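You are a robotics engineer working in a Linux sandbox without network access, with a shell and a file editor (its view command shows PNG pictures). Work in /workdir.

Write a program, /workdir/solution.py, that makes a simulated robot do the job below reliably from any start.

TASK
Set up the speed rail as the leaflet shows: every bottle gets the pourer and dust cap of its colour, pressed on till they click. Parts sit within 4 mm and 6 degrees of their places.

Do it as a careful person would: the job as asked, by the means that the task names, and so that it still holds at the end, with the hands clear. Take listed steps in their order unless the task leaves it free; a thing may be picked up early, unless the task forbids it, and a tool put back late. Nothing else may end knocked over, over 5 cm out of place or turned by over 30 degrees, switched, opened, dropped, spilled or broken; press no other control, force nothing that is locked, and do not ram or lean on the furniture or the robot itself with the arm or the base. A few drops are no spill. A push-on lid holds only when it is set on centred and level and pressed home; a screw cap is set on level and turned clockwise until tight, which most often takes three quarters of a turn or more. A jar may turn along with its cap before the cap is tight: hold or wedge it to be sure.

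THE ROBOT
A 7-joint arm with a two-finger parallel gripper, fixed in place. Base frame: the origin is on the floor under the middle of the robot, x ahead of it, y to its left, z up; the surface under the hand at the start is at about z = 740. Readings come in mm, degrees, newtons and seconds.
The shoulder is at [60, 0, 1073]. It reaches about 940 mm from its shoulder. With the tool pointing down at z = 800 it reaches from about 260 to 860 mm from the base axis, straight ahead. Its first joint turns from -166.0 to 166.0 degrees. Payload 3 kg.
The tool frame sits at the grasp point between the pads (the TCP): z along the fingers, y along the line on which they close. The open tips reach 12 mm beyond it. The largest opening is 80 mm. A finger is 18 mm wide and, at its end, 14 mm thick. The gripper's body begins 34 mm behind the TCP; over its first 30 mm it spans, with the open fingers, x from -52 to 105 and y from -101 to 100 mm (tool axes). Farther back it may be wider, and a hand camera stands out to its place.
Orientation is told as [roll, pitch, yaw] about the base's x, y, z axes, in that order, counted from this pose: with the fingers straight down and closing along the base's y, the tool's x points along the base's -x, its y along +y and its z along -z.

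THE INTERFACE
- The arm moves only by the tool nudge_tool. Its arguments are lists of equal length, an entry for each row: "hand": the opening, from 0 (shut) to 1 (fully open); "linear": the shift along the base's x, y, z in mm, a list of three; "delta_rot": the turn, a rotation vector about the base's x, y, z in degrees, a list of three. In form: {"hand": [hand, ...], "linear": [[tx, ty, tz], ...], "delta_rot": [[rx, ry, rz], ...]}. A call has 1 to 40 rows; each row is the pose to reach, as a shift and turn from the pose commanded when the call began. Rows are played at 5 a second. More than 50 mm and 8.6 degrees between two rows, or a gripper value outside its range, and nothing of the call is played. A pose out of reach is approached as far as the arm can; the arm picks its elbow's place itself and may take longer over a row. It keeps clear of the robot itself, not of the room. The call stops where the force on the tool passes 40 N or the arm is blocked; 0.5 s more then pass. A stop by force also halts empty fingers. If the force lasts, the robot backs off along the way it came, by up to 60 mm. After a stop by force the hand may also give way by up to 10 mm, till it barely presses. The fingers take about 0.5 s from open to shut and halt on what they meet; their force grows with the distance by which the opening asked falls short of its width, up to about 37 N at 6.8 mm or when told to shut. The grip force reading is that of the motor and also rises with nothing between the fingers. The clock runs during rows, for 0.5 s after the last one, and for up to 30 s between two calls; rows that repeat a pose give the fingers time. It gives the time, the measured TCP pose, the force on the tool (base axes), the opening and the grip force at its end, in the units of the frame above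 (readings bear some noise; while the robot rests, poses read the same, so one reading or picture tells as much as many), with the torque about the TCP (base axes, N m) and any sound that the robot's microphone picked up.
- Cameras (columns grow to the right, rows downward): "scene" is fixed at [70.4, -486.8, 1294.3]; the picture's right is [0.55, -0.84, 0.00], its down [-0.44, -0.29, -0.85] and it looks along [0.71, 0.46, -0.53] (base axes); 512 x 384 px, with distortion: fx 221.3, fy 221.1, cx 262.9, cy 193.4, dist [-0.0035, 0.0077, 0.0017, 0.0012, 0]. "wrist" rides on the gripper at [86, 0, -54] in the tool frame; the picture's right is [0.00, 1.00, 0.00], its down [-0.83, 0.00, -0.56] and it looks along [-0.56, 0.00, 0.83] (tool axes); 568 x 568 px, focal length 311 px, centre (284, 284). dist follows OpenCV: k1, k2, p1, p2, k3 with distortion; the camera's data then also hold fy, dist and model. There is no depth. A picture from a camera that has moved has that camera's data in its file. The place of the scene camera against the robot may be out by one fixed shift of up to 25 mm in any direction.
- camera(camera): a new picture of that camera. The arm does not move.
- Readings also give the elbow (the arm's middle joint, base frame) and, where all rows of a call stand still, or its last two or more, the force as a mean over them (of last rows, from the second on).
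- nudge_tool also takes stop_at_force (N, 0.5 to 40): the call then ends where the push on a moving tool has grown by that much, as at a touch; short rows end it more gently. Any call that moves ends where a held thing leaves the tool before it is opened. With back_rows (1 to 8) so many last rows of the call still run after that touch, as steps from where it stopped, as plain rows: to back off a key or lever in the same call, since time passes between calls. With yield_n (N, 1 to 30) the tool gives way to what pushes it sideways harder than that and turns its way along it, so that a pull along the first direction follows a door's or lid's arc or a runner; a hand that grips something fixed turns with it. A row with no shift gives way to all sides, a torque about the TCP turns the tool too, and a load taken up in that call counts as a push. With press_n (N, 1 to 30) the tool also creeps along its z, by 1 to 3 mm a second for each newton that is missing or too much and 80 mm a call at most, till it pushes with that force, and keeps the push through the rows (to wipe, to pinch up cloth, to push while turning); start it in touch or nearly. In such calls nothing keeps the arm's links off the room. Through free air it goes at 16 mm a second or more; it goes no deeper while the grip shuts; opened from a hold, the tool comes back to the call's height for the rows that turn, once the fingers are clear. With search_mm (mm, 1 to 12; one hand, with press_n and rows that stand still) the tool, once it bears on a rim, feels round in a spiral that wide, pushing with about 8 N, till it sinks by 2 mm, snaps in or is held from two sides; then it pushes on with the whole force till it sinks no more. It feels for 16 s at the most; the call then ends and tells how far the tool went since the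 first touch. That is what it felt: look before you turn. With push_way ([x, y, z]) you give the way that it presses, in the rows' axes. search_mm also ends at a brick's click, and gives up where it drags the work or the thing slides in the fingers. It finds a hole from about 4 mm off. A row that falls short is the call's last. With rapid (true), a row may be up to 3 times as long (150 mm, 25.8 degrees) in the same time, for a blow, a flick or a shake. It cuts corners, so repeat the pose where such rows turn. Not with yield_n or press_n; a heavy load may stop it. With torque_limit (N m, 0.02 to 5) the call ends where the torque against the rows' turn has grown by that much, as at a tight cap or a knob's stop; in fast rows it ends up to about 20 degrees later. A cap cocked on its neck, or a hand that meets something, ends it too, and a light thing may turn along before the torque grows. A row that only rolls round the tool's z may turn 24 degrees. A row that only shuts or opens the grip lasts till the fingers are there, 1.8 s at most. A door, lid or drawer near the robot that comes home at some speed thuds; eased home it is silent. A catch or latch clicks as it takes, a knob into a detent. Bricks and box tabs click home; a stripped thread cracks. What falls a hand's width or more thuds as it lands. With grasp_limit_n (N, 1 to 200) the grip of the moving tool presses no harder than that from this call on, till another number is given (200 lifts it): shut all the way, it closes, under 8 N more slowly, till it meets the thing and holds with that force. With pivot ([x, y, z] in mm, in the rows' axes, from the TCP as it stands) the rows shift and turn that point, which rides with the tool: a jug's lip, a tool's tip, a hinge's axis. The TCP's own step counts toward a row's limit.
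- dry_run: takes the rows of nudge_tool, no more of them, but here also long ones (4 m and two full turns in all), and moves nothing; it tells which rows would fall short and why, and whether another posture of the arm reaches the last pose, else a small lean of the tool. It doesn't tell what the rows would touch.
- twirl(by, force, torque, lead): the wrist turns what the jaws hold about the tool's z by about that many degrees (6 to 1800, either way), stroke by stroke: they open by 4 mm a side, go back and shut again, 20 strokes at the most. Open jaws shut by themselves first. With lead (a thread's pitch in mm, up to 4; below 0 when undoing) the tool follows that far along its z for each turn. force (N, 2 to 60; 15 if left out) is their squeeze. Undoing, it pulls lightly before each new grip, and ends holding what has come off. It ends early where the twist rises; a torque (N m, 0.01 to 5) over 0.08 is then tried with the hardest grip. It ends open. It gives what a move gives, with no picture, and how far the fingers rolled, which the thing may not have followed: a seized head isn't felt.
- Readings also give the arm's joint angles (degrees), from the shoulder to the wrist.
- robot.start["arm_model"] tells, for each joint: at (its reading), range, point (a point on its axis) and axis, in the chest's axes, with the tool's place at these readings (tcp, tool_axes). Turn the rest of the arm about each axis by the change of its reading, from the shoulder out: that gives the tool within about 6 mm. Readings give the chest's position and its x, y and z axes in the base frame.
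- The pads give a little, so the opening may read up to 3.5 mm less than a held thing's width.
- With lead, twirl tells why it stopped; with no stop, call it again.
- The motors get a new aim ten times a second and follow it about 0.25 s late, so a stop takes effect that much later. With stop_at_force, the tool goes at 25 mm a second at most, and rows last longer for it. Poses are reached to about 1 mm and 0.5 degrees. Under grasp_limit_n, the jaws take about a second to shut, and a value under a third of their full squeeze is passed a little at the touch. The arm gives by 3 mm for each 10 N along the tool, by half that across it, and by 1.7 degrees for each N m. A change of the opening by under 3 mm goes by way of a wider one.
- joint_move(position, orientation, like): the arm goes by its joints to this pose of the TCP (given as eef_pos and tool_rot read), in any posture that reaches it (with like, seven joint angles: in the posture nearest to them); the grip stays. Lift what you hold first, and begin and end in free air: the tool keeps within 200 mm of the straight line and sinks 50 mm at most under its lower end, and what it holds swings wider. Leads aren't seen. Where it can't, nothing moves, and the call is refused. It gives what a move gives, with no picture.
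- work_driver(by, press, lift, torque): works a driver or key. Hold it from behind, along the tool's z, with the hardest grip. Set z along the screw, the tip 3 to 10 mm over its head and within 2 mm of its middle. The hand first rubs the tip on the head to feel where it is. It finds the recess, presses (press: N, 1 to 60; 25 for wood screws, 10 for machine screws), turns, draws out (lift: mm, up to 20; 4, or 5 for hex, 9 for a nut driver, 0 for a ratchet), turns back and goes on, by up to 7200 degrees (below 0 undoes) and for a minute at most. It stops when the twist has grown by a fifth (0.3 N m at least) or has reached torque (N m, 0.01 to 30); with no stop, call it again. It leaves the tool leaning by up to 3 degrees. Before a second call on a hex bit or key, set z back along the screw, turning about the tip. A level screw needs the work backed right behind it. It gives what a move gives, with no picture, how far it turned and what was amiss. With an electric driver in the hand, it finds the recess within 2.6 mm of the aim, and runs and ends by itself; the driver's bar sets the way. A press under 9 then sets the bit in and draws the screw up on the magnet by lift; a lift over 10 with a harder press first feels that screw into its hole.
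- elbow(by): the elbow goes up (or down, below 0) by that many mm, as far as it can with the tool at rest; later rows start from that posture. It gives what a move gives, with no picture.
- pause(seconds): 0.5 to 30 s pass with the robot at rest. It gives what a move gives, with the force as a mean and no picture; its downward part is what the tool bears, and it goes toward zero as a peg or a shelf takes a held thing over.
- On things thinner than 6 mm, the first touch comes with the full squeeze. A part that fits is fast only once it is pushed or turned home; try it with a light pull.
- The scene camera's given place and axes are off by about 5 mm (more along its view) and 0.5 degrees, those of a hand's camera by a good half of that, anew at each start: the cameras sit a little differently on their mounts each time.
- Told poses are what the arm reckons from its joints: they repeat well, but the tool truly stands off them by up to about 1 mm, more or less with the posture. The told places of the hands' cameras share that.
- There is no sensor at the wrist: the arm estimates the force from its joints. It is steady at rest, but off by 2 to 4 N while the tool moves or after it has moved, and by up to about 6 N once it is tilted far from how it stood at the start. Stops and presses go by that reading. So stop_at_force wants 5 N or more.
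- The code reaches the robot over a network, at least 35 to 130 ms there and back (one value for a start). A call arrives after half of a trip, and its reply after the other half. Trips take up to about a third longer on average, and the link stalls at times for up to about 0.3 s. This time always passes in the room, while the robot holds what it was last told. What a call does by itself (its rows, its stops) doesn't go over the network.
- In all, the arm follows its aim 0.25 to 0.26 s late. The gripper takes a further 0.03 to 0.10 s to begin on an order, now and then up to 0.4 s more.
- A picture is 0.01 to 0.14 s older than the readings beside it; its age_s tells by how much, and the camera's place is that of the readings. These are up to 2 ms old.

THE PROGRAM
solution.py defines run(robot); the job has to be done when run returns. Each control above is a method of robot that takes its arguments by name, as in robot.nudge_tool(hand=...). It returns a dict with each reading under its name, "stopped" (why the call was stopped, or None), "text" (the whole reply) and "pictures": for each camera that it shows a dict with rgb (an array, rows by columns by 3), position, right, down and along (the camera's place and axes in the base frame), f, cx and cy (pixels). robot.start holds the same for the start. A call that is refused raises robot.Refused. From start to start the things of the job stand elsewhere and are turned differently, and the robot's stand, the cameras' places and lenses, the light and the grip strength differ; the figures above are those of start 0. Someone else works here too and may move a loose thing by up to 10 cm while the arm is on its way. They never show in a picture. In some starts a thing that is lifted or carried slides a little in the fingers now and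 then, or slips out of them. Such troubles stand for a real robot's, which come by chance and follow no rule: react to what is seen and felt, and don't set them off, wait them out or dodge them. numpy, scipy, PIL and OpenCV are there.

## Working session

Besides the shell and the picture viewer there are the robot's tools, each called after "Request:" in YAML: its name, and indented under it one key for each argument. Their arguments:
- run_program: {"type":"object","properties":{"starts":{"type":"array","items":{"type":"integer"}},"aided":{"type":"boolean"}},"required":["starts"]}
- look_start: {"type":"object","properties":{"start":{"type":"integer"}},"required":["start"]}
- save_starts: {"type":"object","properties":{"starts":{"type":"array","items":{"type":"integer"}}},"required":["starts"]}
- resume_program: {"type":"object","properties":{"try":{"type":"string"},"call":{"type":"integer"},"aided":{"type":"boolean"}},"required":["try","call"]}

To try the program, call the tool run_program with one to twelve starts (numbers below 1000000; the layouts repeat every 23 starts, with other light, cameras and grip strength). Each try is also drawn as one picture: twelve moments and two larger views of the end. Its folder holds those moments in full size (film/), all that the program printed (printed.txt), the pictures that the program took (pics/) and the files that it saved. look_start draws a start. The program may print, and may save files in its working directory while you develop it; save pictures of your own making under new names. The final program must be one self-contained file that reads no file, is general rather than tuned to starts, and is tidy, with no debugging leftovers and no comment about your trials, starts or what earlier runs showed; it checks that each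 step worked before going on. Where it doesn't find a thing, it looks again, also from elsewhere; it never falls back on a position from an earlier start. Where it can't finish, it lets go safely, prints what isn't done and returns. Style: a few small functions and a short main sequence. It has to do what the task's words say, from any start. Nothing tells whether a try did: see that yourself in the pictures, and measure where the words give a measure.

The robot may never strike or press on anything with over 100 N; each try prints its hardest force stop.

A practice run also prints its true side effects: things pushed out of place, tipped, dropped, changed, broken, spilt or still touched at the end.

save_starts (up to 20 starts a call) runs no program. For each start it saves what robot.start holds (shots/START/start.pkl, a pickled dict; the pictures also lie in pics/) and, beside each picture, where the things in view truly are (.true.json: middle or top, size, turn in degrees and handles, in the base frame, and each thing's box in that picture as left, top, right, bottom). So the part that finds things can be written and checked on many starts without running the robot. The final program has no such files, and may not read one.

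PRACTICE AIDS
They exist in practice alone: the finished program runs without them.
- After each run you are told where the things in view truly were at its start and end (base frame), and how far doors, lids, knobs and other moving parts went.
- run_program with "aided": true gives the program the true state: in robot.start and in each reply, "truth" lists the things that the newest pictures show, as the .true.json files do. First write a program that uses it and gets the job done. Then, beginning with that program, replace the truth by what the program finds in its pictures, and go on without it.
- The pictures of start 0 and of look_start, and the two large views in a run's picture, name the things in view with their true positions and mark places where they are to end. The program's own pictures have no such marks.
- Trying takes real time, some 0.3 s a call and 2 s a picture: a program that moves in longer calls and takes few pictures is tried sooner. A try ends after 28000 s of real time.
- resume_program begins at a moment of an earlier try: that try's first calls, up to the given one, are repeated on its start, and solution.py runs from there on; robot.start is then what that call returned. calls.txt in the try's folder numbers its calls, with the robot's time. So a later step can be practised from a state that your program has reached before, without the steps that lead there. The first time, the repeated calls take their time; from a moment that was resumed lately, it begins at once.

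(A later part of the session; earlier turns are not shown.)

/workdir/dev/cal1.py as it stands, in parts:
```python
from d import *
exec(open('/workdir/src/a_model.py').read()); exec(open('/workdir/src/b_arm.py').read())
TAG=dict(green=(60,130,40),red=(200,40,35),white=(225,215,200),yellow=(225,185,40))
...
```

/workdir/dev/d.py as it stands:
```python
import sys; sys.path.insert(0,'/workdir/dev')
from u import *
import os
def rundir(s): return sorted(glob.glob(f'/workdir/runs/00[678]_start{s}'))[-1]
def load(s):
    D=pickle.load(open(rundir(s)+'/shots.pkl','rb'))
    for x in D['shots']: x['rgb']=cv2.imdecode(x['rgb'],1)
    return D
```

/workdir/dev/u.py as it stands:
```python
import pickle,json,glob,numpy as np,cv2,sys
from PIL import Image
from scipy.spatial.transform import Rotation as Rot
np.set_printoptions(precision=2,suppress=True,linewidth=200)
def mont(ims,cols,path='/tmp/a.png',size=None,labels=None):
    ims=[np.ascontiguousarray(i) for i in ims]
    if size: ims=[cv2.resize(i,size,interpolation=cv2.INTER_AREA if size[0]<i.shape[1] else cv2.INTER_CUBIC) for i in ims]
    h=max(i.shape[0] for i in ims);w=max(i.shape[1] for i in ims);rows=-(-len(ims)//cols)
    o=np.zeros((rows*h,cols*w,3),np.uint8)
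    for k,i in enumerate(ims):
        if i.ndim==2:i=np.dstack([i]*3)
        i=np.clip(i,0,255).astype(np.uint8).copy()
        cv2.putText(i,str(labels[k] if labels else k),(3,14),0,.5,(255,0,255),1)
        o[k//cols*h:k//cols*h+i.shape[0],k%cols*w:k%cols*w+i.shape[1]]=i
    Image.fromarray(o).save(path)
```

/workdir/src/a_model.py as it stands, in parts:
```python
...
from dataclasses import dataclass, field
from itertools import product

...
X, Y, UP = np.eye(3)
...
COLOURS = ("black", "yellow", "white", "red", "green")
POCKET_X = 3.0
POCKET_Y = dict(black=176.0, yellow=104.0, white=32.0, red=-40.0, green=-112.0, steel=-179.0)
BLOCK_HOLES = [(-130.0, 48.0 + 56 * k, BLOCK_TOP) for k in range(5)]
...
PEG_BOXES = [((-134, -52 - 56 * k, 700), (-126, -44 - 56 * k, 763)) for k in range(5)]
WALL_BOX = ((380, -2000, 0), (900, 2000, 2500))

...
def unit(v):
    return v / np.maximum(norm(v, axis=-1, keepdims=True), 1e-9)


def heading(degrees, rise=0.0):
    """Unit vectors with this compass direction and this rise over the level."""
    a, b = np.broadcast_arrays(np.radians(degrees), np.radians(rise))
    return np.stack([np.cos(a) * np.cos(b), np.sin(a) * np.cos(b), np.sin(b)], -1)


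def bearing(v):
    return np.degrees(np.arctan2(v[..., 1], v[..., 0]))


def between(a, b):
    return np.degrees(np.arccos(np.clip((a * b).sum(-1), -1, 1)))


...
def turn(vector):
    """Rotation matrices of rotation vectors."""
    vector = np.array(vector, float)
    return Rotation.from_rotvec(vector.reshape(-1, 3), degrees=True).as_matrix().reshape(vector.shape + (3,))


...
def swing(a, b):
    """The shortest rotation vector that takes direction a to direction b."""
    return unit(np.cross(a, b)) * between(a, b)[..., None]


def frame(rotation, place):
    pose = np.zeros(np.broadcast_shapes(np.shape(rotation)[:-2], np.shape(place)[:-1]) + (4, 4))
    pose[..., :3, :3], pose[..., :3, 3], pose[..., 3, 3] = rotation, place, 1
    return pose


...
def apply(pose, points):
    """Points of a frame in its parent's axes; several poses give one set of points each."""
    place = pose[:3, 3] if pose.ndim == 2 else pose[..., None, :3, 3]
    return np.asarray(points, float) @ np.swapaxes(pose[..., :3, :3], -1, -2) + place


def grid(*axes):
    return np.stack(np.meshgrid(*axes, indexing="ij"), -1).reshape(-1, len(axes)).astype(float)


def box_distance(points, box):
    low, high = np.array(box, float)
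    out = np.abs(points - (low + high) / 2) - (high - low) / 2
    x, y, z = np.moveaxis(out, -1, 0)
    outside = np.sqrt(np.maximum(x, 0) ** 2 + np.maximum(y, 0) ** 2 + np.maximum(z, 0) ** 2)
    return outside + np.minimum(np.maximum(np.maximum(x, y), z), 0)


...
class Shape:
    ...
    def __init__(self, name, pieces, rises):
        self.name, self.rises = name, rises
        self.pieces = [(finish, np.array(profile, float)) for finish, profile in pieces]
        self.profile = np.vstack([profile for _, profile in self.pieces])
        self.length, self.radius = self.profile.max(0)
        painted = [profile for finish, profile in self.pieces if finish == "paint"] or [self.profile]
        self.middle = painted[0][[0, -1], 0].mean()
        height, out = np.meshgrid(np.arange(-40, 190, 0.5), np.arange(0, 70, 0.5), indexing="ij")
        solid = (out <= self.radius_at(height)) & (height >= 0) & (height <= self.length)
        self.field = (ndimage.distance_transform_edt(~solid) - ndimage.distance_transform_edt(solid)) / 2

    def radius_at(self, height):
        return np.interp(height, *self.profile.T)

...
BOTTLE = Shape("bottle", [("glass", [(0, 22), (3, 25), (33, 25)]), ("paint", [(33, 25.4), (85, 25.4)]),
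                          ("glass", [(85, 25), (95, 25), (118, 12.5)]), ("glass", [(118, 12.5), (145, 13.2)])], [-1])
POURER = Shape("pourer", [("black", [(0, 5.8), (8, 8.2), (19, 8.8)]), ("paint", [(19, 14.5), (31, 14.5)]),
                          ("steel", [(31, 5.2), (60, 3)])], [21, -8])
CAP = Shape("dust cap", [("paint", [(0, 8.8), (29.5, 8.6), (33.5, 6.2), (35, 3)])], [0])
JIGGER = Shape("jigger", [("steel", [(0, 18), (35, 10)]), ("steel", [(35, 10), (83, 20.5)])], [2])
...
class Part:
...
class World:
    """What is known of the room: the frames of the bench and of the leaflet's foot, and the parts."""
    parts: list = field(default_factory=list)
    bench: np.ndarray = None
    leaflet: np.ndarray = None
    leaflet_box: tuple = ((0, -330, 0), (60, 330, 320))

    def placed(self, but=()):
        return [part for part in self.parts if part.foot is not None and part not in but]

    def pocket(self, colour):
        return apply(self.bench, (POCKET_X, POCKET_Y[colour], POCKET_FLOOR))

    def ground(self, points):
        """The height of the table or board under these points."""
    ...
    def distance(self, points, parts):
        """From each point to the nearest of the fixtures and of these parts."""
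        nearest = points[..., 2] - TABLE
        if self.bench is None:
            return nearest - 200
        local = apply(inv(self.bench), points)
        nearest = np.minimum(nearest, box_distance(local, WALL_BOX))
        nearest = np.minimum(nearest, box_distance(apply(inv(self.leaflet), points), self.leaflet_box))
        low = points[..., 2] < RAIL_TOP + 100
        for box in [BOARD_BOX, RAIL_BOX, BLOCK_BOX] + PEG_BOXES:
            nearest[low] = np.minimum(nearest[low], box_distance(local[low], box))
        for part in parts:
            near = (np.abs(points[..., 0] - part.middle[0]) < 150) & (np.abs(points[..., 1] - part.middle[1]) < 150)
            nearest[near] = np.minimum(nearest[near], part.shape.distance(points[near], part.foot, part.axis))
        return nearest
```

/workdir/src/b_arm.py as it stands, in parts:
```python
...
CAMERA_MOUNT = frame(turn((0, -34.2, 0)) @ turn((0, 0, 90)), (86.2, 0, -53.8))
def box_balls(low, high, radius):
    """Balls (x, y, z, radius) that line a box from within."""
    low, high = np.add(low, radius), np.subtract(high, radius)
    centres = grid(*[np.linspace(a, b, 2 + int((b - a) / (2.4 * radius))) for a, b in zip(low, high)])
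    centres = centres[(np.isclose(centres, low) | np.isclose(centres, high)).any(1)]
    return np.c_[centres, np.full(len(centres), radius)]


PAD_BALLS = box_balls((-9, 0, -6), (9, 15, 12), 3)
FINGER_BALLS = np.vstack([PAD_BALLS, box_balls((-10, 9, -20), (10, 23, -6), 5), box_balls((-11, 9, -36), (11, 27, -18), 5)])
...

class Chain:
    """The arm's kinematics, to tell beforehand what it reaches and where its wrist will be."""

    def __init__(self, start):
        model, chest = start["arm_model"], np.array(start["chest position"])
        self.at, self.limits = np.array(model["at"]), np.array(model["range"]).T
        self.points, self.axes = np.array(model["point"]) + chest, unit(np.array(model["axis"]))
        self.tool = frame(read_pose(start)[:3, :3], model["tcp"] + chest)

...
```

View /tmp/a.png

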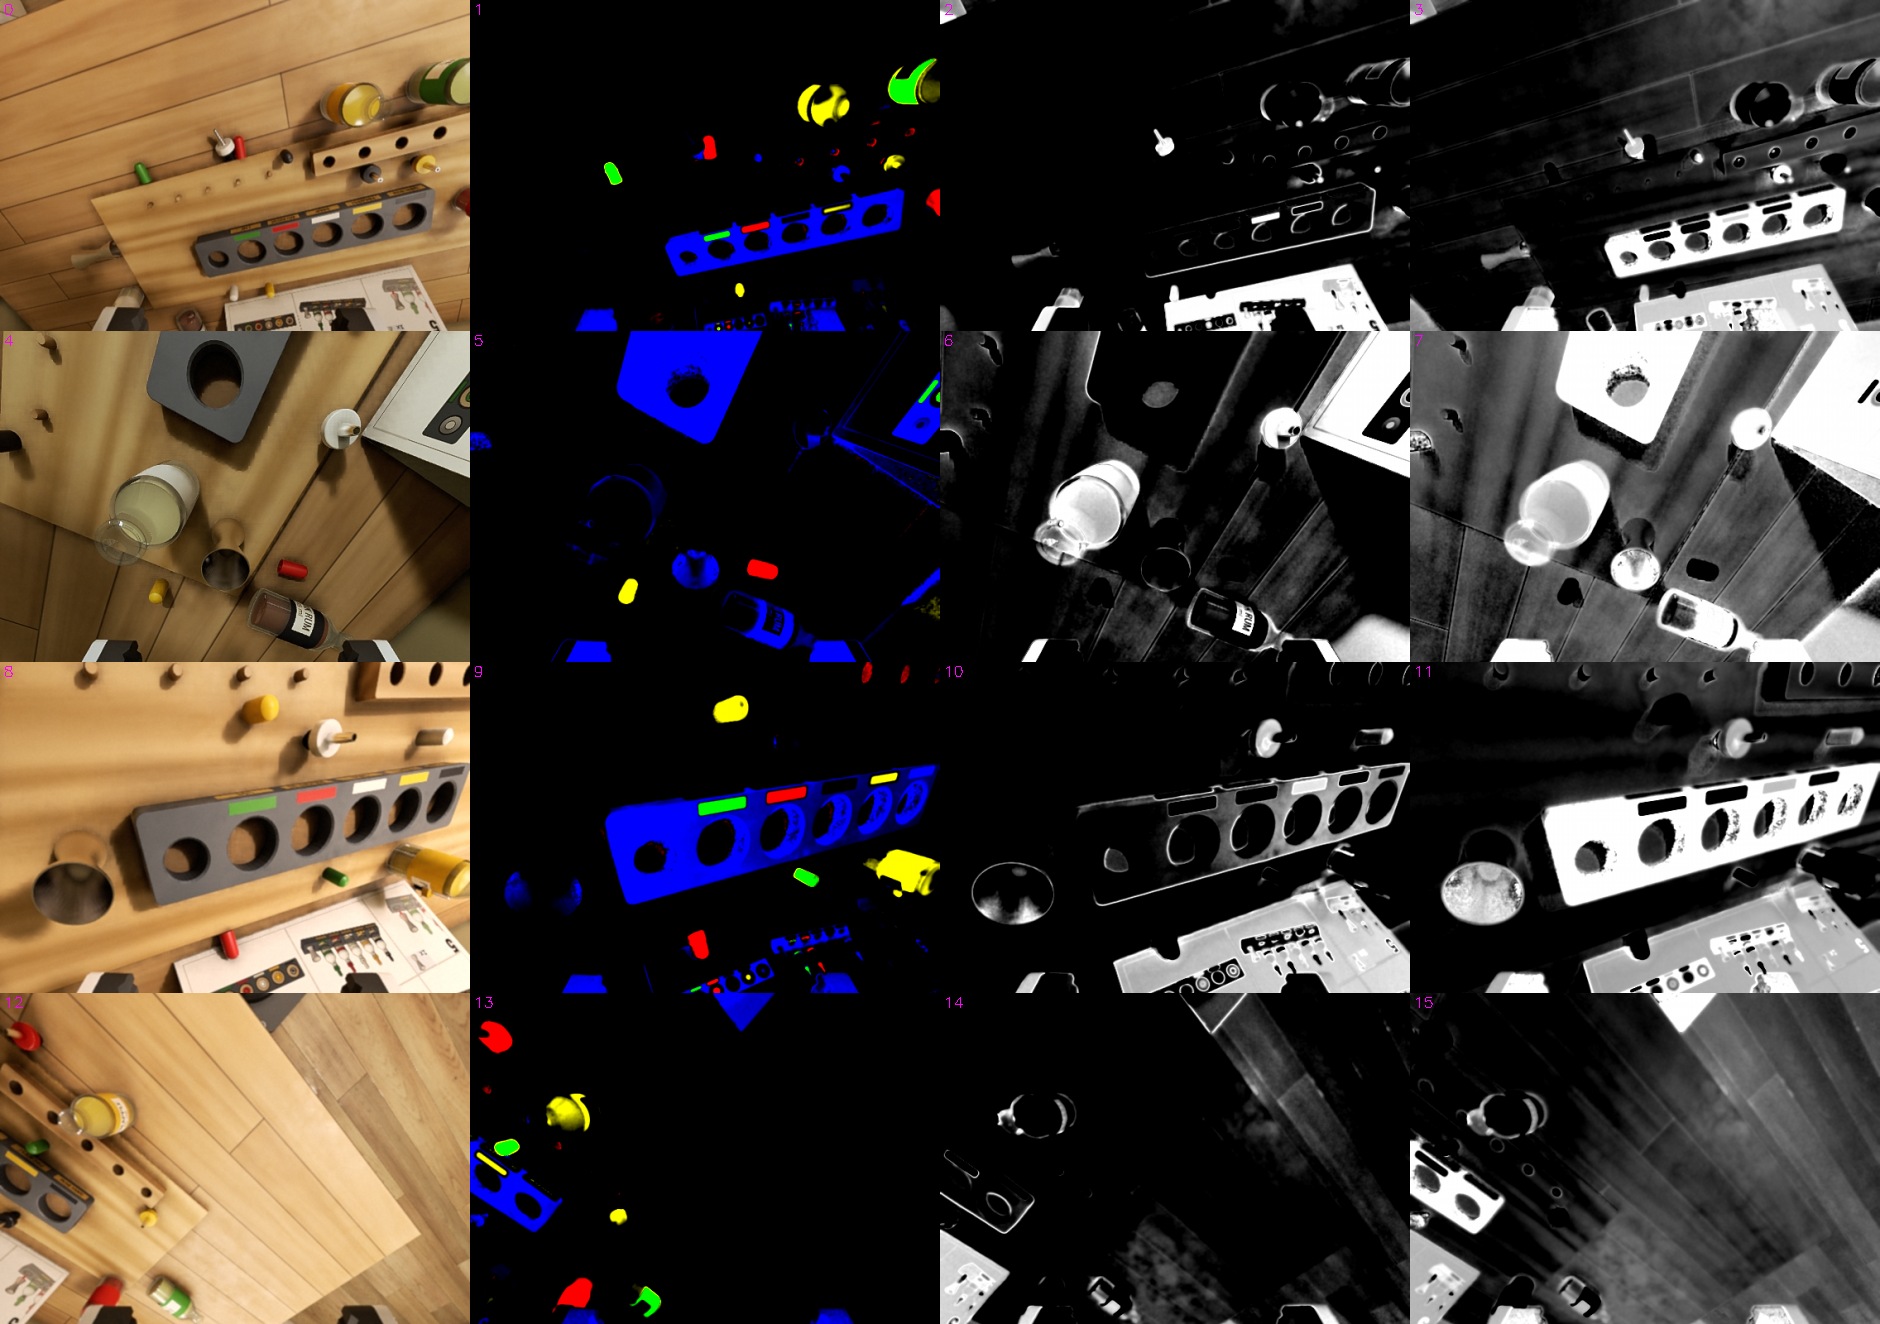

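```bash
cd /workdir && python - <<'EOF'
s=open('src/a_model.py').read()
s=s.replace("POCKET_X = 3.0","POCKET_X = 3.8").replace("black=176.0, yellow=104.0, white=32.0, red=-40.0, green=-112.0, steel=-179.0","black=175.0, yellow=103.0, white=31.0, red=-41.0, green=-113.0, steel=-180.0")
s=s.replace("from itertools import product","from functools import cache, cached_property\nfrom itertools import product")
s=s.replace("WALL_BOX = ((380, -2000, 0), (900, 2000, 2500))","ROOM_BOX = ((-3000, -730, 0), (375, 3000, 3000))\nLEAFLET_BOX = ((0, -211, -5), (8, 211, 306))  # in the frame of its foot edge, with z up the sheet")
s=s.replace("    leaflet_box: tuple = ((0, -330, 0), (60, 330, 320))\n","")
s=s.replace("box_distance(local, WALL_BOX)","-box_distance(local, ROOM_BOX)").replace("self.leaflet_box","LEAFLET_BOX")
open('src/a_model.py','w').write(s)
EOF
cat > src/c_vision.py <<'EOF'


# ---------------------------------------------------------------- pictures

EDGE_MARKS, TINT_MARKS = 72, 18
EDGE_TRUST = dict(paint=1.0, steel=0.7, black=0.6, glass=0.35)


def ramp(value, zero, one):
    return np.clip((value - zero) / (one - zero), 0, 1)


def blur(image, sigma):
    return cv2.GaussianBlur(image.astype(np.float32), (0, 0), sigma)


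def sample(image, pixels):
    """The image's values at a table of pixel positions; zero outside."""
    return cv2.remap(image, pixels.astype(np.float32), None, cv2.INTER_LINEAR)


class View:
    """A picture from the wrist camera, whose true pose differs from the told one by the correction."""

    def __init__(self, picture, correction, opening):
        axes = Rotation.from_matrix(np.c_[picture["right"], picture["down"], picture["along"]]).as_matrix()
        self.told, self.correction, self.opening = frame(axes, picture["position"]), correction, opening
        self.rgb, self.focus = np.asarray(picture["rgb"], np.uint8), picture["f"]
        self.centre = np.float32([picture["cx"], picture["cy"]]) - 0.5

    @property
    def pose(self):
        return self.told @ self.correction

    def pixels(self, in_camera):
        return in_camera[..., :2] * (self.focus / np.maximum(in_camera[..., 2:], 1)) + self.centre

    def project(self, points):
        return self.pixels(apply(inv(self.pose), points))

    def on_level(self, pixels, height):
        rays = np.c_[(pixels - self.centre) / self.focus, np.ones(len(pixels))] @ self.pose[:3, :3].T
        return self.pose[:3, 3] + rays * (height - self.pose[2, 3]) / rays[:, 2:]

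    @cached_property
    def free(self):
        """1 where the hand does not hide the room."""
        free, to_camera = np.ones(self.rgb.shape[:2], np.float32), inv(CAMERA_MOUNT @ self.correction)
        for low, high in hand_boxes(self.opening)[:7]:
            corners = self.pixels(apply(to_camera, grid(*zip(low - 2, high + 2))))
            cv2.fillConvexPoly(free, cv2.convexHull(corners.astype(np.int32)), 0)
        return free

    @cached_property
    def tints(self):
        """For each colour, how much each pixel looks like it."""
        red, green, blue = cv2.split(np.log(blur(self.rgb, 0.8) + 12))
        rosy, sunny = red - green, green - blue
        pale = np.interp(green, (3, 4, 4.8, 5.6), (0.9, 1, 0.8, 0.35)).astype(np.float32) - rosy - sunny
        pale -= np.clip(np.percentile(pale[self.free > 0], 35), -0.2, 0.1)
        plain = ramp(abs(rosy - 0.4 * sunny), 0.25, 0.12)
        dark = ramp(pale, 0.15, 0.35) * ramp(green, 5.05, 4.75)
        return dict(red=ramp(rosy - 0.4 * sunny, 0.35, 0.65), green=ramp(rosy - 0.3 * sunny, -0.15, -0.35),
                    yellow=ramp(sunny - 1.5 * rosy, 0.35, 0.65) * ramp(rosy, -0.05, 0.03),
                    black=np.maximum(dark, ramp(green, 3.7, 3.3)) * plain, steel=ramp(pale, -0.05, 0.4) * plain,
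                    white=ramp(pale, 0.05, 0.3) * ramp(green - pale, 4.1, 4.4) * plain)

    @cached_property
    def edges(self):
        """Edge normals as vectors of the doubled angle, about 1 long on a clear edge; from blurred to sharp."""
        shade = np.log(blur(self.rgb, 0.7) + 25)
        dx, dy = (cv2.Scharr(shade, -1, *order, scale=1 / 32) for order in ((1, 0), (0, 1)))
        xx, yy, xy = (dx * dx).sum(2), (dy * dy).sum(2), (dx * dy).sum(2)
        edges = np.dstack([xx - yy, 2 * xy]) / (np.sqrt((xx + yy) * blur(xx + yy, 1.5)) + 0.002)[..., None]
        edges *= self.free[..., None]
        return [blur(edges, 3) * 2, blur(edges, 1.3) * 1.2, edges * 0.85]


@cache
def sketches(shape):
    """The shape as seen from each rise over its x axis: both ends of short edge strokes, then spots on and beside its paint."""
    def clear(points, way):
        ray = points[:, None] + np.geomspace(1, 150, 30)[:, None] * way
        within = (ray[..., 2] > 0) & (ray[..., 2] < shape.length)
        return ~(within & (norm(ray[..., :2], axis=2) < shape.radius_at(ray[..., 2]) - 0.2)).any(1)

    def spaced(weights, count):
        return np.searchsorted(np.cumsum(weights), (np.arange(count) + 0.5) * weights.sum() / count)

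    def curves(eye):
        for finish, profile in shape.pieces:
            for k, (height, radius) in enumerate(profile):
                yield finish, k in (0, len(profile) - 1), height * UP + radius * heading(np.linspace(-180, 180, 61))
            for low, high in zip(profile, profile[1:]):
                cosine, side = (high - low)[1] / (high - low)[0] * eye[2] / eye[0], np.linspace(low, high, 61)
                for angle in np.degrees(np.arccos(cosine)) * np.array([-1, 1]) if abs(cosine) < 1 else ():
                    yield finish, True, side[:, :1] * UP + side[:, 1:] * heading(angle)

    def sketch(eye):
        finish, sharp, lines = map(np.array, zip(*curves(eye)))
        finish, sharp = finish.repeat(60), sharp.repeat(60)
        starts, strokes = lines[:, :-1].reshape(-1, 3), np.gradient(lines, axis=1)[:, :-1].reshape(-1, 3)
        seen, rim = clear(starts, eye) * norm(np.cross(strokes, eye), axis=1), clear(starts, -eye)
        edge = spaced(seen * (sharp | rim) * [EDGE_TRUST[name] for name in finish], EDGE_MARKS)
        spots = starts[spaced(seen * (finish == shape.finish) * (rim + 0.01), TINT_MARKS)] - shape.middle * UP
        inside = spots * np.resize([0.8, 0.55], (TINT_MARKS, 1))
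        outside = spots + 5 * unit(spots - np.outer(spots @ eye, eye))
        return np.vstack([starts[edge], (starts + unit(strokes))[edge], np.vstack([inside, outside]) + shape.middle * UP])

    return np.float32([sketch(eye).T for eye in heading(0, np.arange(-88, 90, 4))])


def edge_support(view, starts, ends, sharpness):
    """How well the picture's edges run along these strokes."""
    dx, dy = ends[..., 0] - starts[..., 0], ends[..., 1] - starts[..., 1]
    edge = sample(view.edges[sharpness], starts)
    return np.maximum((edge[..., 0] * (dy * dy - dx * dx) - edge[..., 1] * 2 * dx * dy) / (dx * dx + dy * dy + 1e-9), -0.2)


def likeness(views, part, middles, axes, sharpness=2):
    """How much the views look as if the part were in each of these poses (about 0 to 1)."""
    totals = np.zeros((5, len(middles)))
    for view in views:
        feet, up = apply(inv(view.pose), middles - part.shape.middle * axes), axes @ view.pose[:3, :3]
        eye = -unit(feet + part.shape.middle * up)
        across = unit(np.cross(up, eye))
        marks = sketches(part.shape)[np.minimum((180 - between(eye, up)) // 4, 44).astype(int)]
        marks = np.float32(np.stack([np.cross(across, up), across, up], 2)) @ marks + np.float32(feet[..., None])
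        starts, ends, spots = np.split(view.pixels(marks.transpose(0, 2, 1)), [EDGE_MARKS, 2 * EDGE_MARKS], 1)
        free = sample(view.free, spots)
        inside, outside = np.split(sample(view.tints[part.colour], spots) * free, 2, 1)
        totals += [values.mean(1) for values in (edge_support(view, starts, ends, sharpness), sample(view.free, starts),
                                                 inside, outside, free)]
    edges, (inside, outside) = totals[0] / (totals[1] + 0.1), totals[2:4] / (totals[4] + 0.1)
    return (0.8 * edges + 0.2 * (inside - outside)) * ramp(inside, -0.05, 0.3)


def climb(score, start, spread, rounds=12):
    """The numbers near the start with the best score, and that score; from blurred edges to sharp ones."""
    random, best, scatter = np.random.default_rng(0), np.array(start, float), np.diag(np.square(spread))
    for step in range(rounds):
        steps = random.multivariate_normal(0 * best, scatter, 30 * len(best))
        elite = steps[np.argsort(score(best + steps, min(4 * step // rounds, 2)))[-4 * len(best):]]
        best, scatter = best + elite.mean(0), 0.3 * scatter + 0.7 * elite.T @ elite / len(elite)
    return best, score(best[None], 2)[0]
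EOF
python - <<'EOF'
s=open('/workdir/src/b_arm.py').read()
a=s.index('PAD_BALLS =');b=s.index('class Chain')
s=s[:a]+'''def hand_boxes(opening):
    """The hand in the tool frame: the pads, the rest of the fingers, the body and the camera."""
    finger = np.array([((-9, 0, -6), (9, 15, 12)), ((-10, 9, -20), (10, 23, -6)), ((-11, 9, -36), (11, 27, -18))])
    left = finger + (0, opening / 2, 0)
    fingers = np.stack([left, np.sort(left * (1, -1, 1), 1)], 1).reshape(-1, 2, 3)
    return np.vstack([fingers, [((-20, -102, -50), (20, 102, -34)), ((-24, -105, -125), (24, 105, -46)),
                                ((-53, -17, -84), (-22, 17, -43)), ((70, -24, -88), (114, 24, -42))]])


@cache
def hand_balls(opening):
    balls = [box_balls(*box, radius) for box, radius in zip(hand_boxes(opening), (3, 3, 5, 5, 5, 5, 6, 14, 5, 10))]
    return np.vstack(balls + [[(50, 0, -82, 16), (0, 0, -130, 48), (0, -75, -138, 28), (0, 75, -138, 28)]])


'''+s[b:]
open('/workdir/src/b_arm.py','w').write(s)
s=open('/workdir/src/a_model.py').read()
s=s.replace('''        painted = [profile for finish, profile in self.pieces if finish == "paint"] or [self.profile]
        self.middle = painted[0][[0, -1], 0].mean()
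''','''        self.finish = "paint" if "paint" in dict(pieces) else "steel"
        self.middle = np.vstack([profile for finish, profile in self.pieces if finish == self.finish])[[0, -1], 0].mean()
''')
open('/workdir/src/a_model.py','w').write(s)
EOF
cat > dev/h.py <<'EOF'
import sys; sys.path.insert(0,'/workdir/dev')
from d import *
import time
for f in sorted(glob.glob('/workdir/src/*.py')): exec(compile(open(f).read(),f,'exec'))
CAL=pickle.load(open('/workdir/dev/cal.pkl','rb'))
NAME=dict(rum='black',pineapple='yellow',syrup='white',bitter='red',lime='green')
def ident(n):
    if 'jigger' in n: return JIGGER,'steel'
    if n.endswith('bottle'): return BOTTLE,NAME[n.split()[1]]
    if 'pourer' in n: return POURER,n.split()[0]
    if 'cap' in n: return CAP,n.split()[0]
    return None,None
def draw(view,part,size=200,pad=1.5,mid=None,ax=None):
    mid=part.middle if mid is None else mid;ax=part.axis if ax is None else ax
    sh=part.shape;eye=unit(view.pose[:3,3]-mid);ac=unit(np.cross(ax,eye))
    m=sketches(sh)[min(int((180-between(eye,ax))//4),44)].T@np.array([np.cross(ac,ax),ac,ax])+mid-sh.middle*ax
    uv=view.project(m);c=(uv.max(0)+uv.min(0))/2;r=max((uv.max(0)-uv.min(0)).max()/2*pad,10);k=size/2/r
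    im=cv2.warpAffine(view.rgb,np.array([[k,0,size/2-k*c[0]],[0,k,size/2-k*c[1]]]),(size,size),flags=cv2.INTER_CUBIC)
    for p in uv[:EDGE_MARKS]: cv2.circle(im,tuple(np.round((p-c)*k+size/2).astype(int)),1,(0,255,255),-1)
    return im
EOF
cat > dev/t2.py <<'EOF'
from h import *
FIT={}
for s in range(23):
    D=load(s);C,B=CAL[s]
    for n in D['truth']:
        sh,c=ident(n);X_=[x for x in D['shots'] if x['tag']==n];V=[View(x,C,80) for x in X_]
        ts=[t for x in X_ for t in x['truth'] if t['name']==n]
        if not ts or norm(np.subtract(ts[0]['centre'],ts[-1]['centre']))>3: print('skip',s,n);continue
        t=ts[-1];p=Part(sh,c);cen=np.array(t['centre']);t0=time.time()
        axs=np.array([UP]) if t['tilt']<8 else heading(np.arange(0,360,10),90-t['tilt'])
        mids=cen+axs*(sh.middle-sh.length/2);i=likeness(V,p,mids,axs,1).argmax();ax,mid=axs[i],mids[i]
        E=turn(swing(UP,ax))[:,:2].T
        q,sc=climb(lambda q,l:likeness(V,p,mid+q[:,:3],unit(ax+q[:,3:]@E),l),np.zeros(5),[2,2,2,.08,.08],16)
        ax2=unit(ax+q[3:]@E);FIT[s,n]=(mid+q[:3],ax2,sc,t,q)
pickle.dump(FIT,open('fit.pkl','wb'))
for k in ('bottle','pourer','cap','jigger'):
  for st in (1,0):
    for c in COLOURS+('steel',):
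        F=[f for (s,n),f in FIT.items() if k in n and ident(n)[1]==c and (f[3]['tilt']<8)==st]
        if not F: continue
        q=np.array([f[4] for f in F]);q[:,3:]*=57
        print(k,st,c,len(F),'score',np.percentile([f[2] for f in F],[0,50,100]),'mean',q.mean(0),'max',abs(q).max(0))
EOF
cd dev && time python t2.py
```

```text
skip 0 black dust cap
skip 9 green dust cap
bottle 1 black 14 score [0.51 0.54 0.64] mean [-0.06  0.53  1.05 -0.95  0.13] max [1.43 1.83 2.12 2.12 2.25]
bottle 1 yellow 20 score [0.54 0.61 0.65] mean [-0.17  0.4   0.59  0.15 -0.11] max [1.94 2.14 1.8  1.42 1.44]
bottle 1 white 19 score [0.49 0.58 0.63] mean [-0.1   0.7   0.85 -0.2  -0.28] max [1.4  2.17 1.76 0.98 1.45]
bottle 1 red 21 score [0.55 0.63 0.67] mean [-0.23 -0.07  0.94 -0.23 -0.21] max [2.15 2.19 2.1  1.17 1.42]
bottle 1 green 20 score [0.45 0.53 0.56] mean [-0.07  0.16  1.54 -0.29 -0.38] max [1.79 2.08 5.08 3.17 3.36]
bottle 0 black 9 score [0.45 0.56 0.6 ] mean [ 1.17 -2.24 -0.53  0.61  0.21] max [2.48 4.57 1.72 4.07 5.35]
bottle 0 yellow 3 score [0.49 0.51 0.57] mean [-1.56 -0.88 -0.18 -2.65  1.27] max [3.57 4.07 1.33 7.51 2.78]
bottle 0 white 4 score [0.55 0.58 0.6 ] mean [-0.47  0.95 -0.21  0.19 -0.13] max [2.29 1.99 0.78 0.84 5.15]
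bottle 0 red 2 score [0.45 0.52 0.58] mean [-0.96  3.97  0.57 -2.05  0.73] max [1.47 5.3  0.89 4.19 1.73]
bottle 0 green 3 score [0.48 0.5  0.61] mean [ 1.12  0.85  1.67 -0.11  1.57] max [1.76 1.81 2.17 3.65 2.05]
pourer 1 black 21 score [0.66 0.75 0.82] mean [-0.15  0.18  0.2   0.08  0.34] max [1.74 1.52 0.74 2.17 2.09]
pourer 1 yellow 22 score [0.63 0.71 0.75] mean [-0.06  0.16  0.14  0.03  0.26] max [1.47 1.39 0.81 1.33 1.44]
pourer 1 white 20 score [0.57 0.67 0.71] mean [-0.17  0.24  0.57  0.29 -0.13] max [1.62 1.55 1.52 2.07 0.95]
pourer 1 red 22 score [0.7  0.75 0.81] mean [0.02 0.1  0.21 0.01 0.19] max [1.02 1.06 1.06 1.72 1.81]
pourer 1 green 20 score [0.7  0.74 0.82] mean [-0.14  0.14  0.24 -0.23  0.06] max [1.67 2.05 1.29 1.86 1.88]
pourer 0 black 2 score [0.55 0.59 0.63] mean [-0.64 -0.96  0.28 -4.28 -0.94] max [0.88 1.68 0.37 4.38 3.66]
pourer 0 yellow 1 score [0.67 0.67 0.67] mean [-0.97 -0.87 -0.47 -4.57  2.6 ] max [0.97 0.87 0.47 4.57 2.6 ]
pourer 0 white 3 score [0.62 0.65 0.65] mean [-0.25 -0.45  0.3  -0.07 -1.63] max [1.45 1.74 0.52 1.07 2.38]
pourer 0 red 1 score [0.62 0.62 0.62] mean [-0.83  0.37  0.5   2.47  2.01] max [0.83 0.37 0.5  2.47 2.01]
pourer 0 green 3 score [0.61 0.65 0.68] mean [0.12 0.59 0.14 0.84 1.62] max [0.72 0.95 0.4  2.62 4.85]
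cap 1 black 21 score [0.65 0.72 0.83] mean [ 0.01  0.2  -0.45 -0.66  0.31] max [1.25 1.49 1.63 2.27 1.8 ]
cap 1 yellow 23 score [0.63 0.72 0.78] mean [ 0.11  0.21 -0.3   0.16  0.18] max [1.61 1.05 1.29 1.5  1.7 ]
cap 1 white 23 score [0.57 0.67 0.78] mean [-0.11  0.4   0.04  0.8  -0.14] max [1.53 2.16 0.63 1.65 1.13]
cap 1 red 19 score [0.6  0.77 0.83] mean [ 0.01  0.27 -0.46  0.08  1.04] max [0.9  1.83 1.38 1.89 3.24]
cap 1 green 20 score [0.67 0.76 0.83] mean [ 0.01  0.2  -0.36 -0.39  0.28] max [1.4  1.54 0.87 1.68 1.24]
cap 0 black 1 score [0.71 0.71 0.71] mean [ 0.94 -1.02 -1.36  0.78  3.15] max [0.94 1.02 1.36 0.78 3.15]
cap 0 red 4 score [0.69 0.77 0.87] mean [ 0.5  -0.36 -0.78  0.38 -0.33] max [1.71 0.6  1.17 3.16 3.19]
cap 0 green 2 score [0.74 0.75 0.77] mean [ 0.35  0.08 -1.08 -1.14 -0.39] max [0.39 0.72 1.49 1.61 1.88]
jigger 1 steel 16 score [0.34 0.47 0.56] mean [-0.09  0.15  0.19  0.46 -0.59] max [2.06 1.31 1.08 2.25 3.13]
jigger 0 steel 7 score [0.39 0.45 0.58] mean [-0.02  0.02 -0.57  0.01  0.53] max [1.51 1.19 1.17 4.27 3.55]
real	0m56.994s
user	0m56.678s
sys	0m0.466s
```

```bash
cd /workdir/dev && cat > t3.py <<'EOF'
from h import *
FIT=pickle.load(open('fit.pkl','rb'));acc={}
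for s in range(23):
    D=load(s);C,B=CAL[s]
    for x in D['shots']:
        if (s,x['tag']) not in FIT: continue
        mid,ax,sc,t,q=FIT[s,x['tag']];sh,c=ident(x['tag']);v=View(x,C,80);eye=unit(v.pose[:3,3]-mid)
        if abs(between(eye,ax)-90)>(12 if sh is not CAP else 25): continue
        ac=unit(np.cross(ax,eye));k=(sh.length+16)/700
        g=grid(np.arange(400)-200,np.arange(700))*k
        uv=v.project(mid+(g[:,1:]-8-sh.middle)*ax+g[:,:1]*ac).reshape(400,700,2)
        acc.setdefault(sh,[]).append((norm(v.pose[:3,3]-mid)+3*abs(between(eye,ax)-90),cv2.remap(v.rgb,uv.astype(np.float32),None,cv2.INTER_CUBIC)))
ims=[]
for sh,a in acc.items():
    a.sort(key=lambda i:i[0]);k=(sh.length+16)/700
    for im in (np.mean([i[1] for i in a],0).astype(np.uint8),a[0][1]):
        for h,r in np.vstack([sh.profile,np.c_[np.linspace(0,sh.length,50),sh.radius_at(np.linspace(0,sh.length,50))]]):
            for sg in(1,-1):cv2.circle(im,(int((h+8)/k),int(200+sg*r/k)),1,(0,255,255),-1)
        for h in range(0,int(sh.length)+1,10): cv2.putText(im,'|'+str(h),(int((h+8)/k)-1,395),0,.4,(0,0,255))
        ims.append(im)
mont(ims,2)
EOF
python t3.py
```

```text
(no output)
```

View /tmp/a.png

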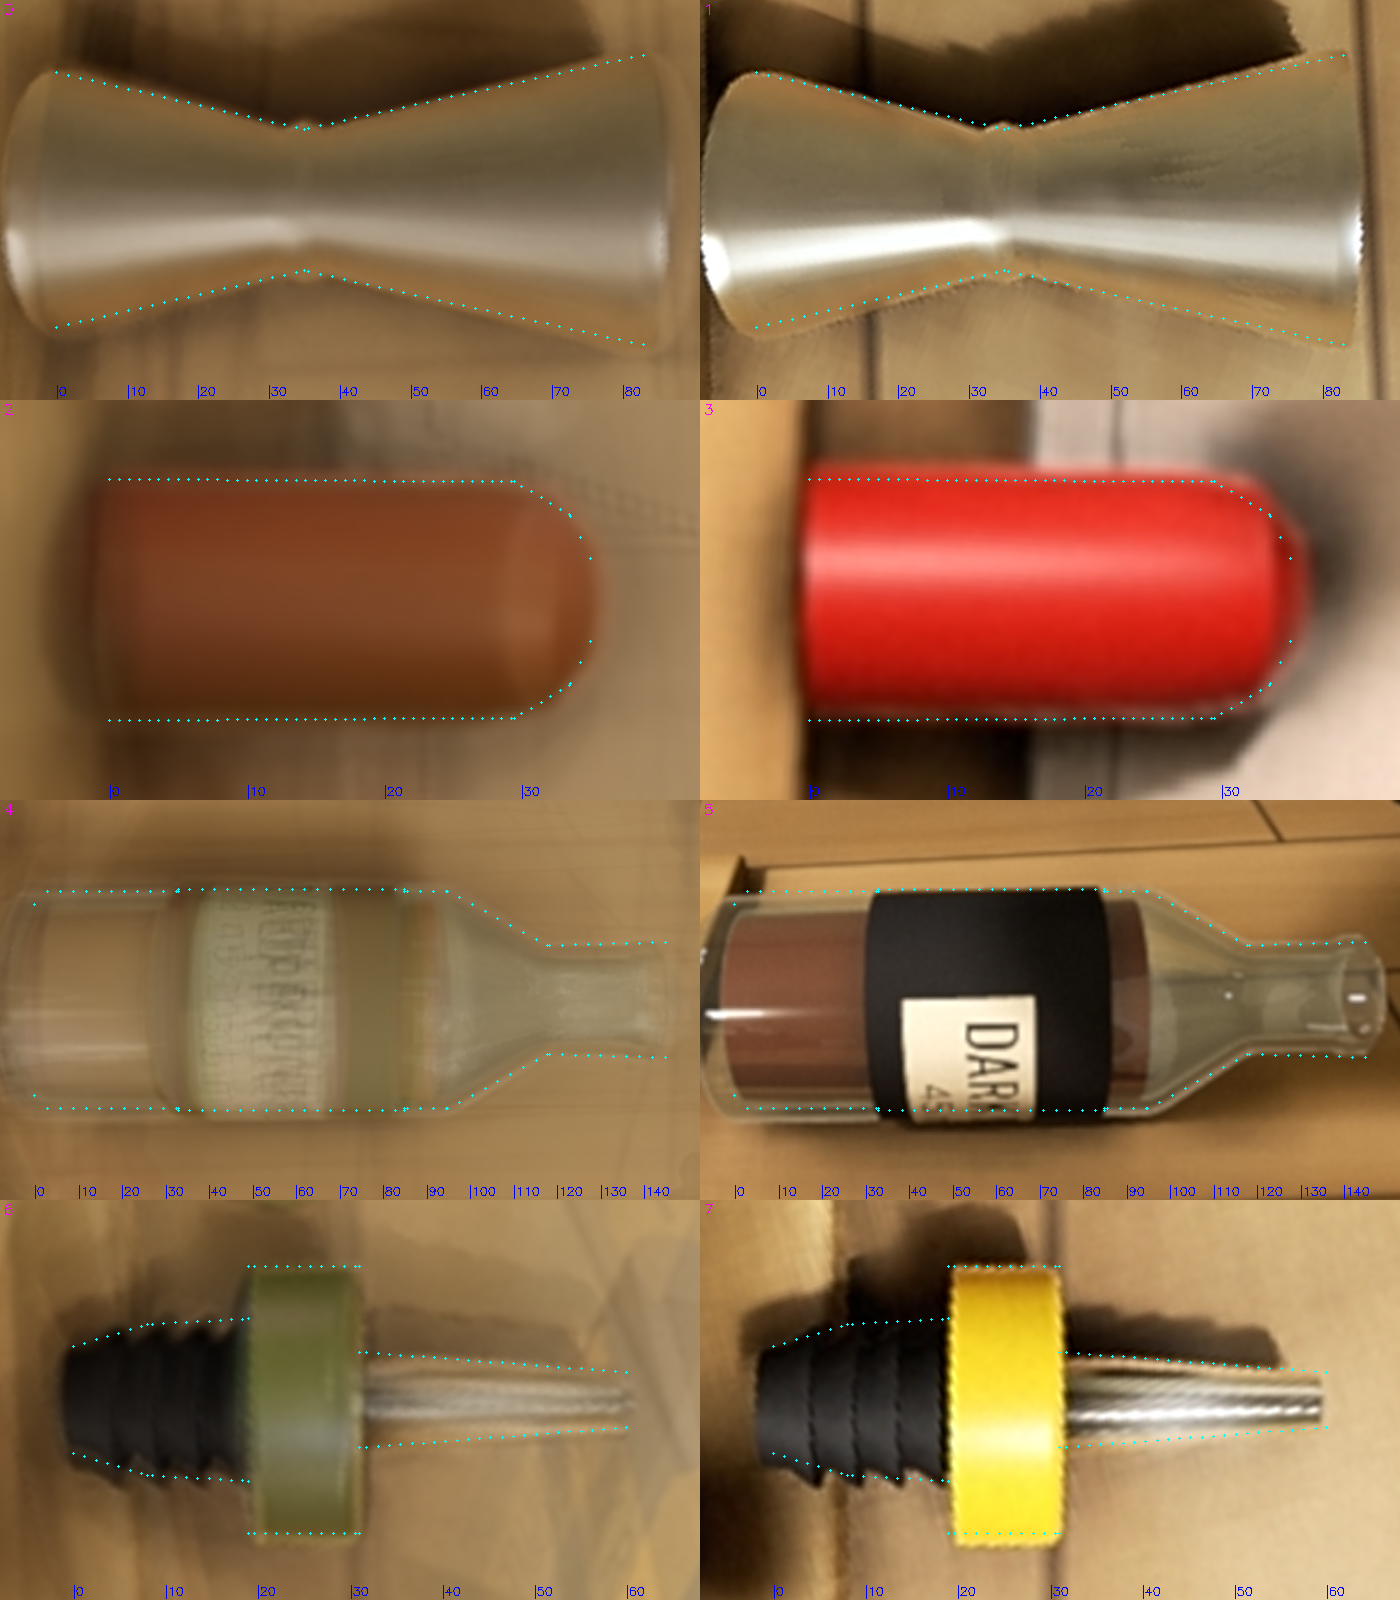

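```bash
cd /workdir/dev && cat > t4.py <<'EOF'
from h import *
FIT=pickle.load(open('fit.pkl','rb'));acc={}
for s in range(0,23,2):
    D=load(s);C,B=CAL[s]
    for x in D['shots']:
        if (s,x['tag']) not in FIT: continue
        mid,ax,sc,t,q=FIT[s,x['tag']];sh,c=ident(x['tag'])
        if t['tilt']>3: continue
        v=View(x,C,80);foot=np.r_[mid[:2],750 if t['foot_top_z'][0]>745 else 740]
        b=bearing(v.pose[:3,3]-mid);st=.5 if sh.length>70 else .25
        hs,rs=np.arange(-4,sh.length+4,st),np.arange(2,sh.radius+4,st);g=grid(rs,hs)
        out=[]
        for ang in (np.linspace(-85,85,12),np.linspace(95,265,12)):
            P=foot+g[:,None,1:]*UP+g[:,None,:1]*heading(b+ang)
            out.append(edge_support(v,v.project(P),v.project(P+heading(b+ang+90)*.1),2).mean(1).reshape(len(rs),-1))
        acc.setdefault(sh,[hs,rs,[]])[2].append(out)
for sh,(hs,rs,a) in acc.items():
    a=np.mean(a,0)
    for nm,m in (('near',a[0]),('both',a.mean(0))):
        pk=np.argwhere((m==ndimage.maximum_filter(m,5))&(m>.2))
        print(sh.name,nm,sorted([(float(hs[j]),float(rs[i]),round(float(m[i,j]),2)) for i,j in pk]))
EOF
python t4.py; python -c "
import json;print([(t['name'],t['size']) for t in json.load(open('/workdir/shots/0/pics/000_scene.true.json'))] )" 2>&1 | tail -1 | cut -c1-900
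```

```text
pourer near [(-4.0, 7.75, 0.23), (0.0, 6.25, 0.57), (5.0, 14.5, 0.33), (8.5, 14.5, 0.34), (9.0, 3.0, 0.22), (10.0, 8.5, 0.23), (17.5, 3.75, 0.24), (20.25, 14.75, 0.85), (21.0, 4.0, 0.29), (31.0, 14.75, 0.81), (31.5, 4.75, 0.75), (35.0, 3.0, 0.32), (36.5, 5.0, 0.43), (42.0, 14.5, 0.25), (59.75, 2.25, 0.68), (63.5, 3.25, 0.23)]
pourer both [(0.25, 6.25, 0.33), (3.5, 8.25, 0.3), (20.75, 15.0, 0.5), (31.0, 14.75, 0.76), (31.5, 4.75, 0.44), (38.5, 5.0, 0.24), (56.75, 3.5, 0.22), (59.75, 2.25, 0.65)]
bottle near [(4.5, 21.0, 0.47), (4.5, 26.5, 0.58), (13.0, 26.5, 0.43), (35.5, 26.0, 0.71), (41.5, 26.5, 0.52), (55.0, 26.5, 0.36), (69.5, 26.0, 0.5), (70.0, 8.5, 0.22), (72.5, 11.0, 0.23), (84.5, 25.5, 0.7), (88.0, 23.0, 0.51), (89.5, 25.0, 0.55), (93.5, 23.5, 0.59), (121.5, 12.5, 0.21), (125.0, 9.0, 0.21), (128.0, 12.0, 0.23), (129.0, 9.0, 0.22), (135.0, 9.0, 0.24), (135.5, 13.0, 0.22), (140.5, 9.5, 0.29), (141.0, 13.0, 0.27), (144.0, 13.0, 0.27), (144.5, 10.0, 0.32)]
bottle both [(4.5, 26.5, 0.32), (5.5, 21.5, 0.24), (13.0, 26.5, 0.24), (35.5, 26.0, 0.39), (42.0, 26.5, 0.33), (51.5, 26.5, 0.23), (55.5, 26.5, 0.25), (70.0, 26.5, 0.32), (85.5, 26.0, 0.52), (93.0, 23.5, 0.6), (118.5, 10.0, 0.22), (125.0, 9.0, 0.21), (128.5, 8.5, 0.21), (145.0, 13.5, 0.33)]
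dust cap near [(-1.25, 11.75, 0.24), (-0.25, 8.75, 0.81), (1.25, 5.75, 0.26), (4.5, 9.0, 0.47), (19.5, 9.0, 0.37), (20.5, 9.0, 0.37), (31.5, 8.0, 0.65)]
dust cap both [(-0.25, 8.75, 0.48), (4.0, 12.0, 0.22), (4.25, 9.0, 0.32), (9.25, 9.0, 0.31), (10.75, 9.0, 0.31), (27.25, 9.0, 0.42), (31.5, 8.0, 0.75)]
jigger near [(0.5, 19.0, 0.49), (1.0, 22.5, 0.3), (1.5, 16.0, 0.29), (6.0, 19.0, 0.3), (28.5, 5.5, 0.25), (30.0, 8.5, 0.27), (37.5, 6.0, 0.3), (38.0, 9.0, 0.33), (41.0, 9.0, 0.33), (43.0, 6.0, 0.27), (43.0, 11.5, 0.23), (45.5, 6.0, 0.27), (47.0, 6.0, 0.27), (50.5, 9.5, 0.26), (52.5, 6.5, 0.26), (56.0, 6.5, 0.25), (63.5, 6.5, 0.21), (69.5, 7.5, 0.26), (71.5, 10.0, 0.28), (76.5, 10.0, 0.37), (77.5, 20.5, 0.35), (80.0, 10.0, 0.26), (83.0, 20.0, 0.83)]
jigger both [(0.5, 19.0, 0.32), (5.0, 18.5, 0.23), (30.5, 8.5, 0.23), (37.0, 8.5, 0.23), (37.5, 6.0, 0.25), (41.5, 9.0, 0.23), (47.0, 6.0, 0.26), (51.5, 6.0, 0.26), (59.0, 5.5, 0.21), (61.0, 5.0, 0.21), (68.0, 7.0, 0.21), (70.0, 5.0, 0.21), (83.0, 20.0, 0.77)]
TypeError: string indices must be integers, not 'str'
```

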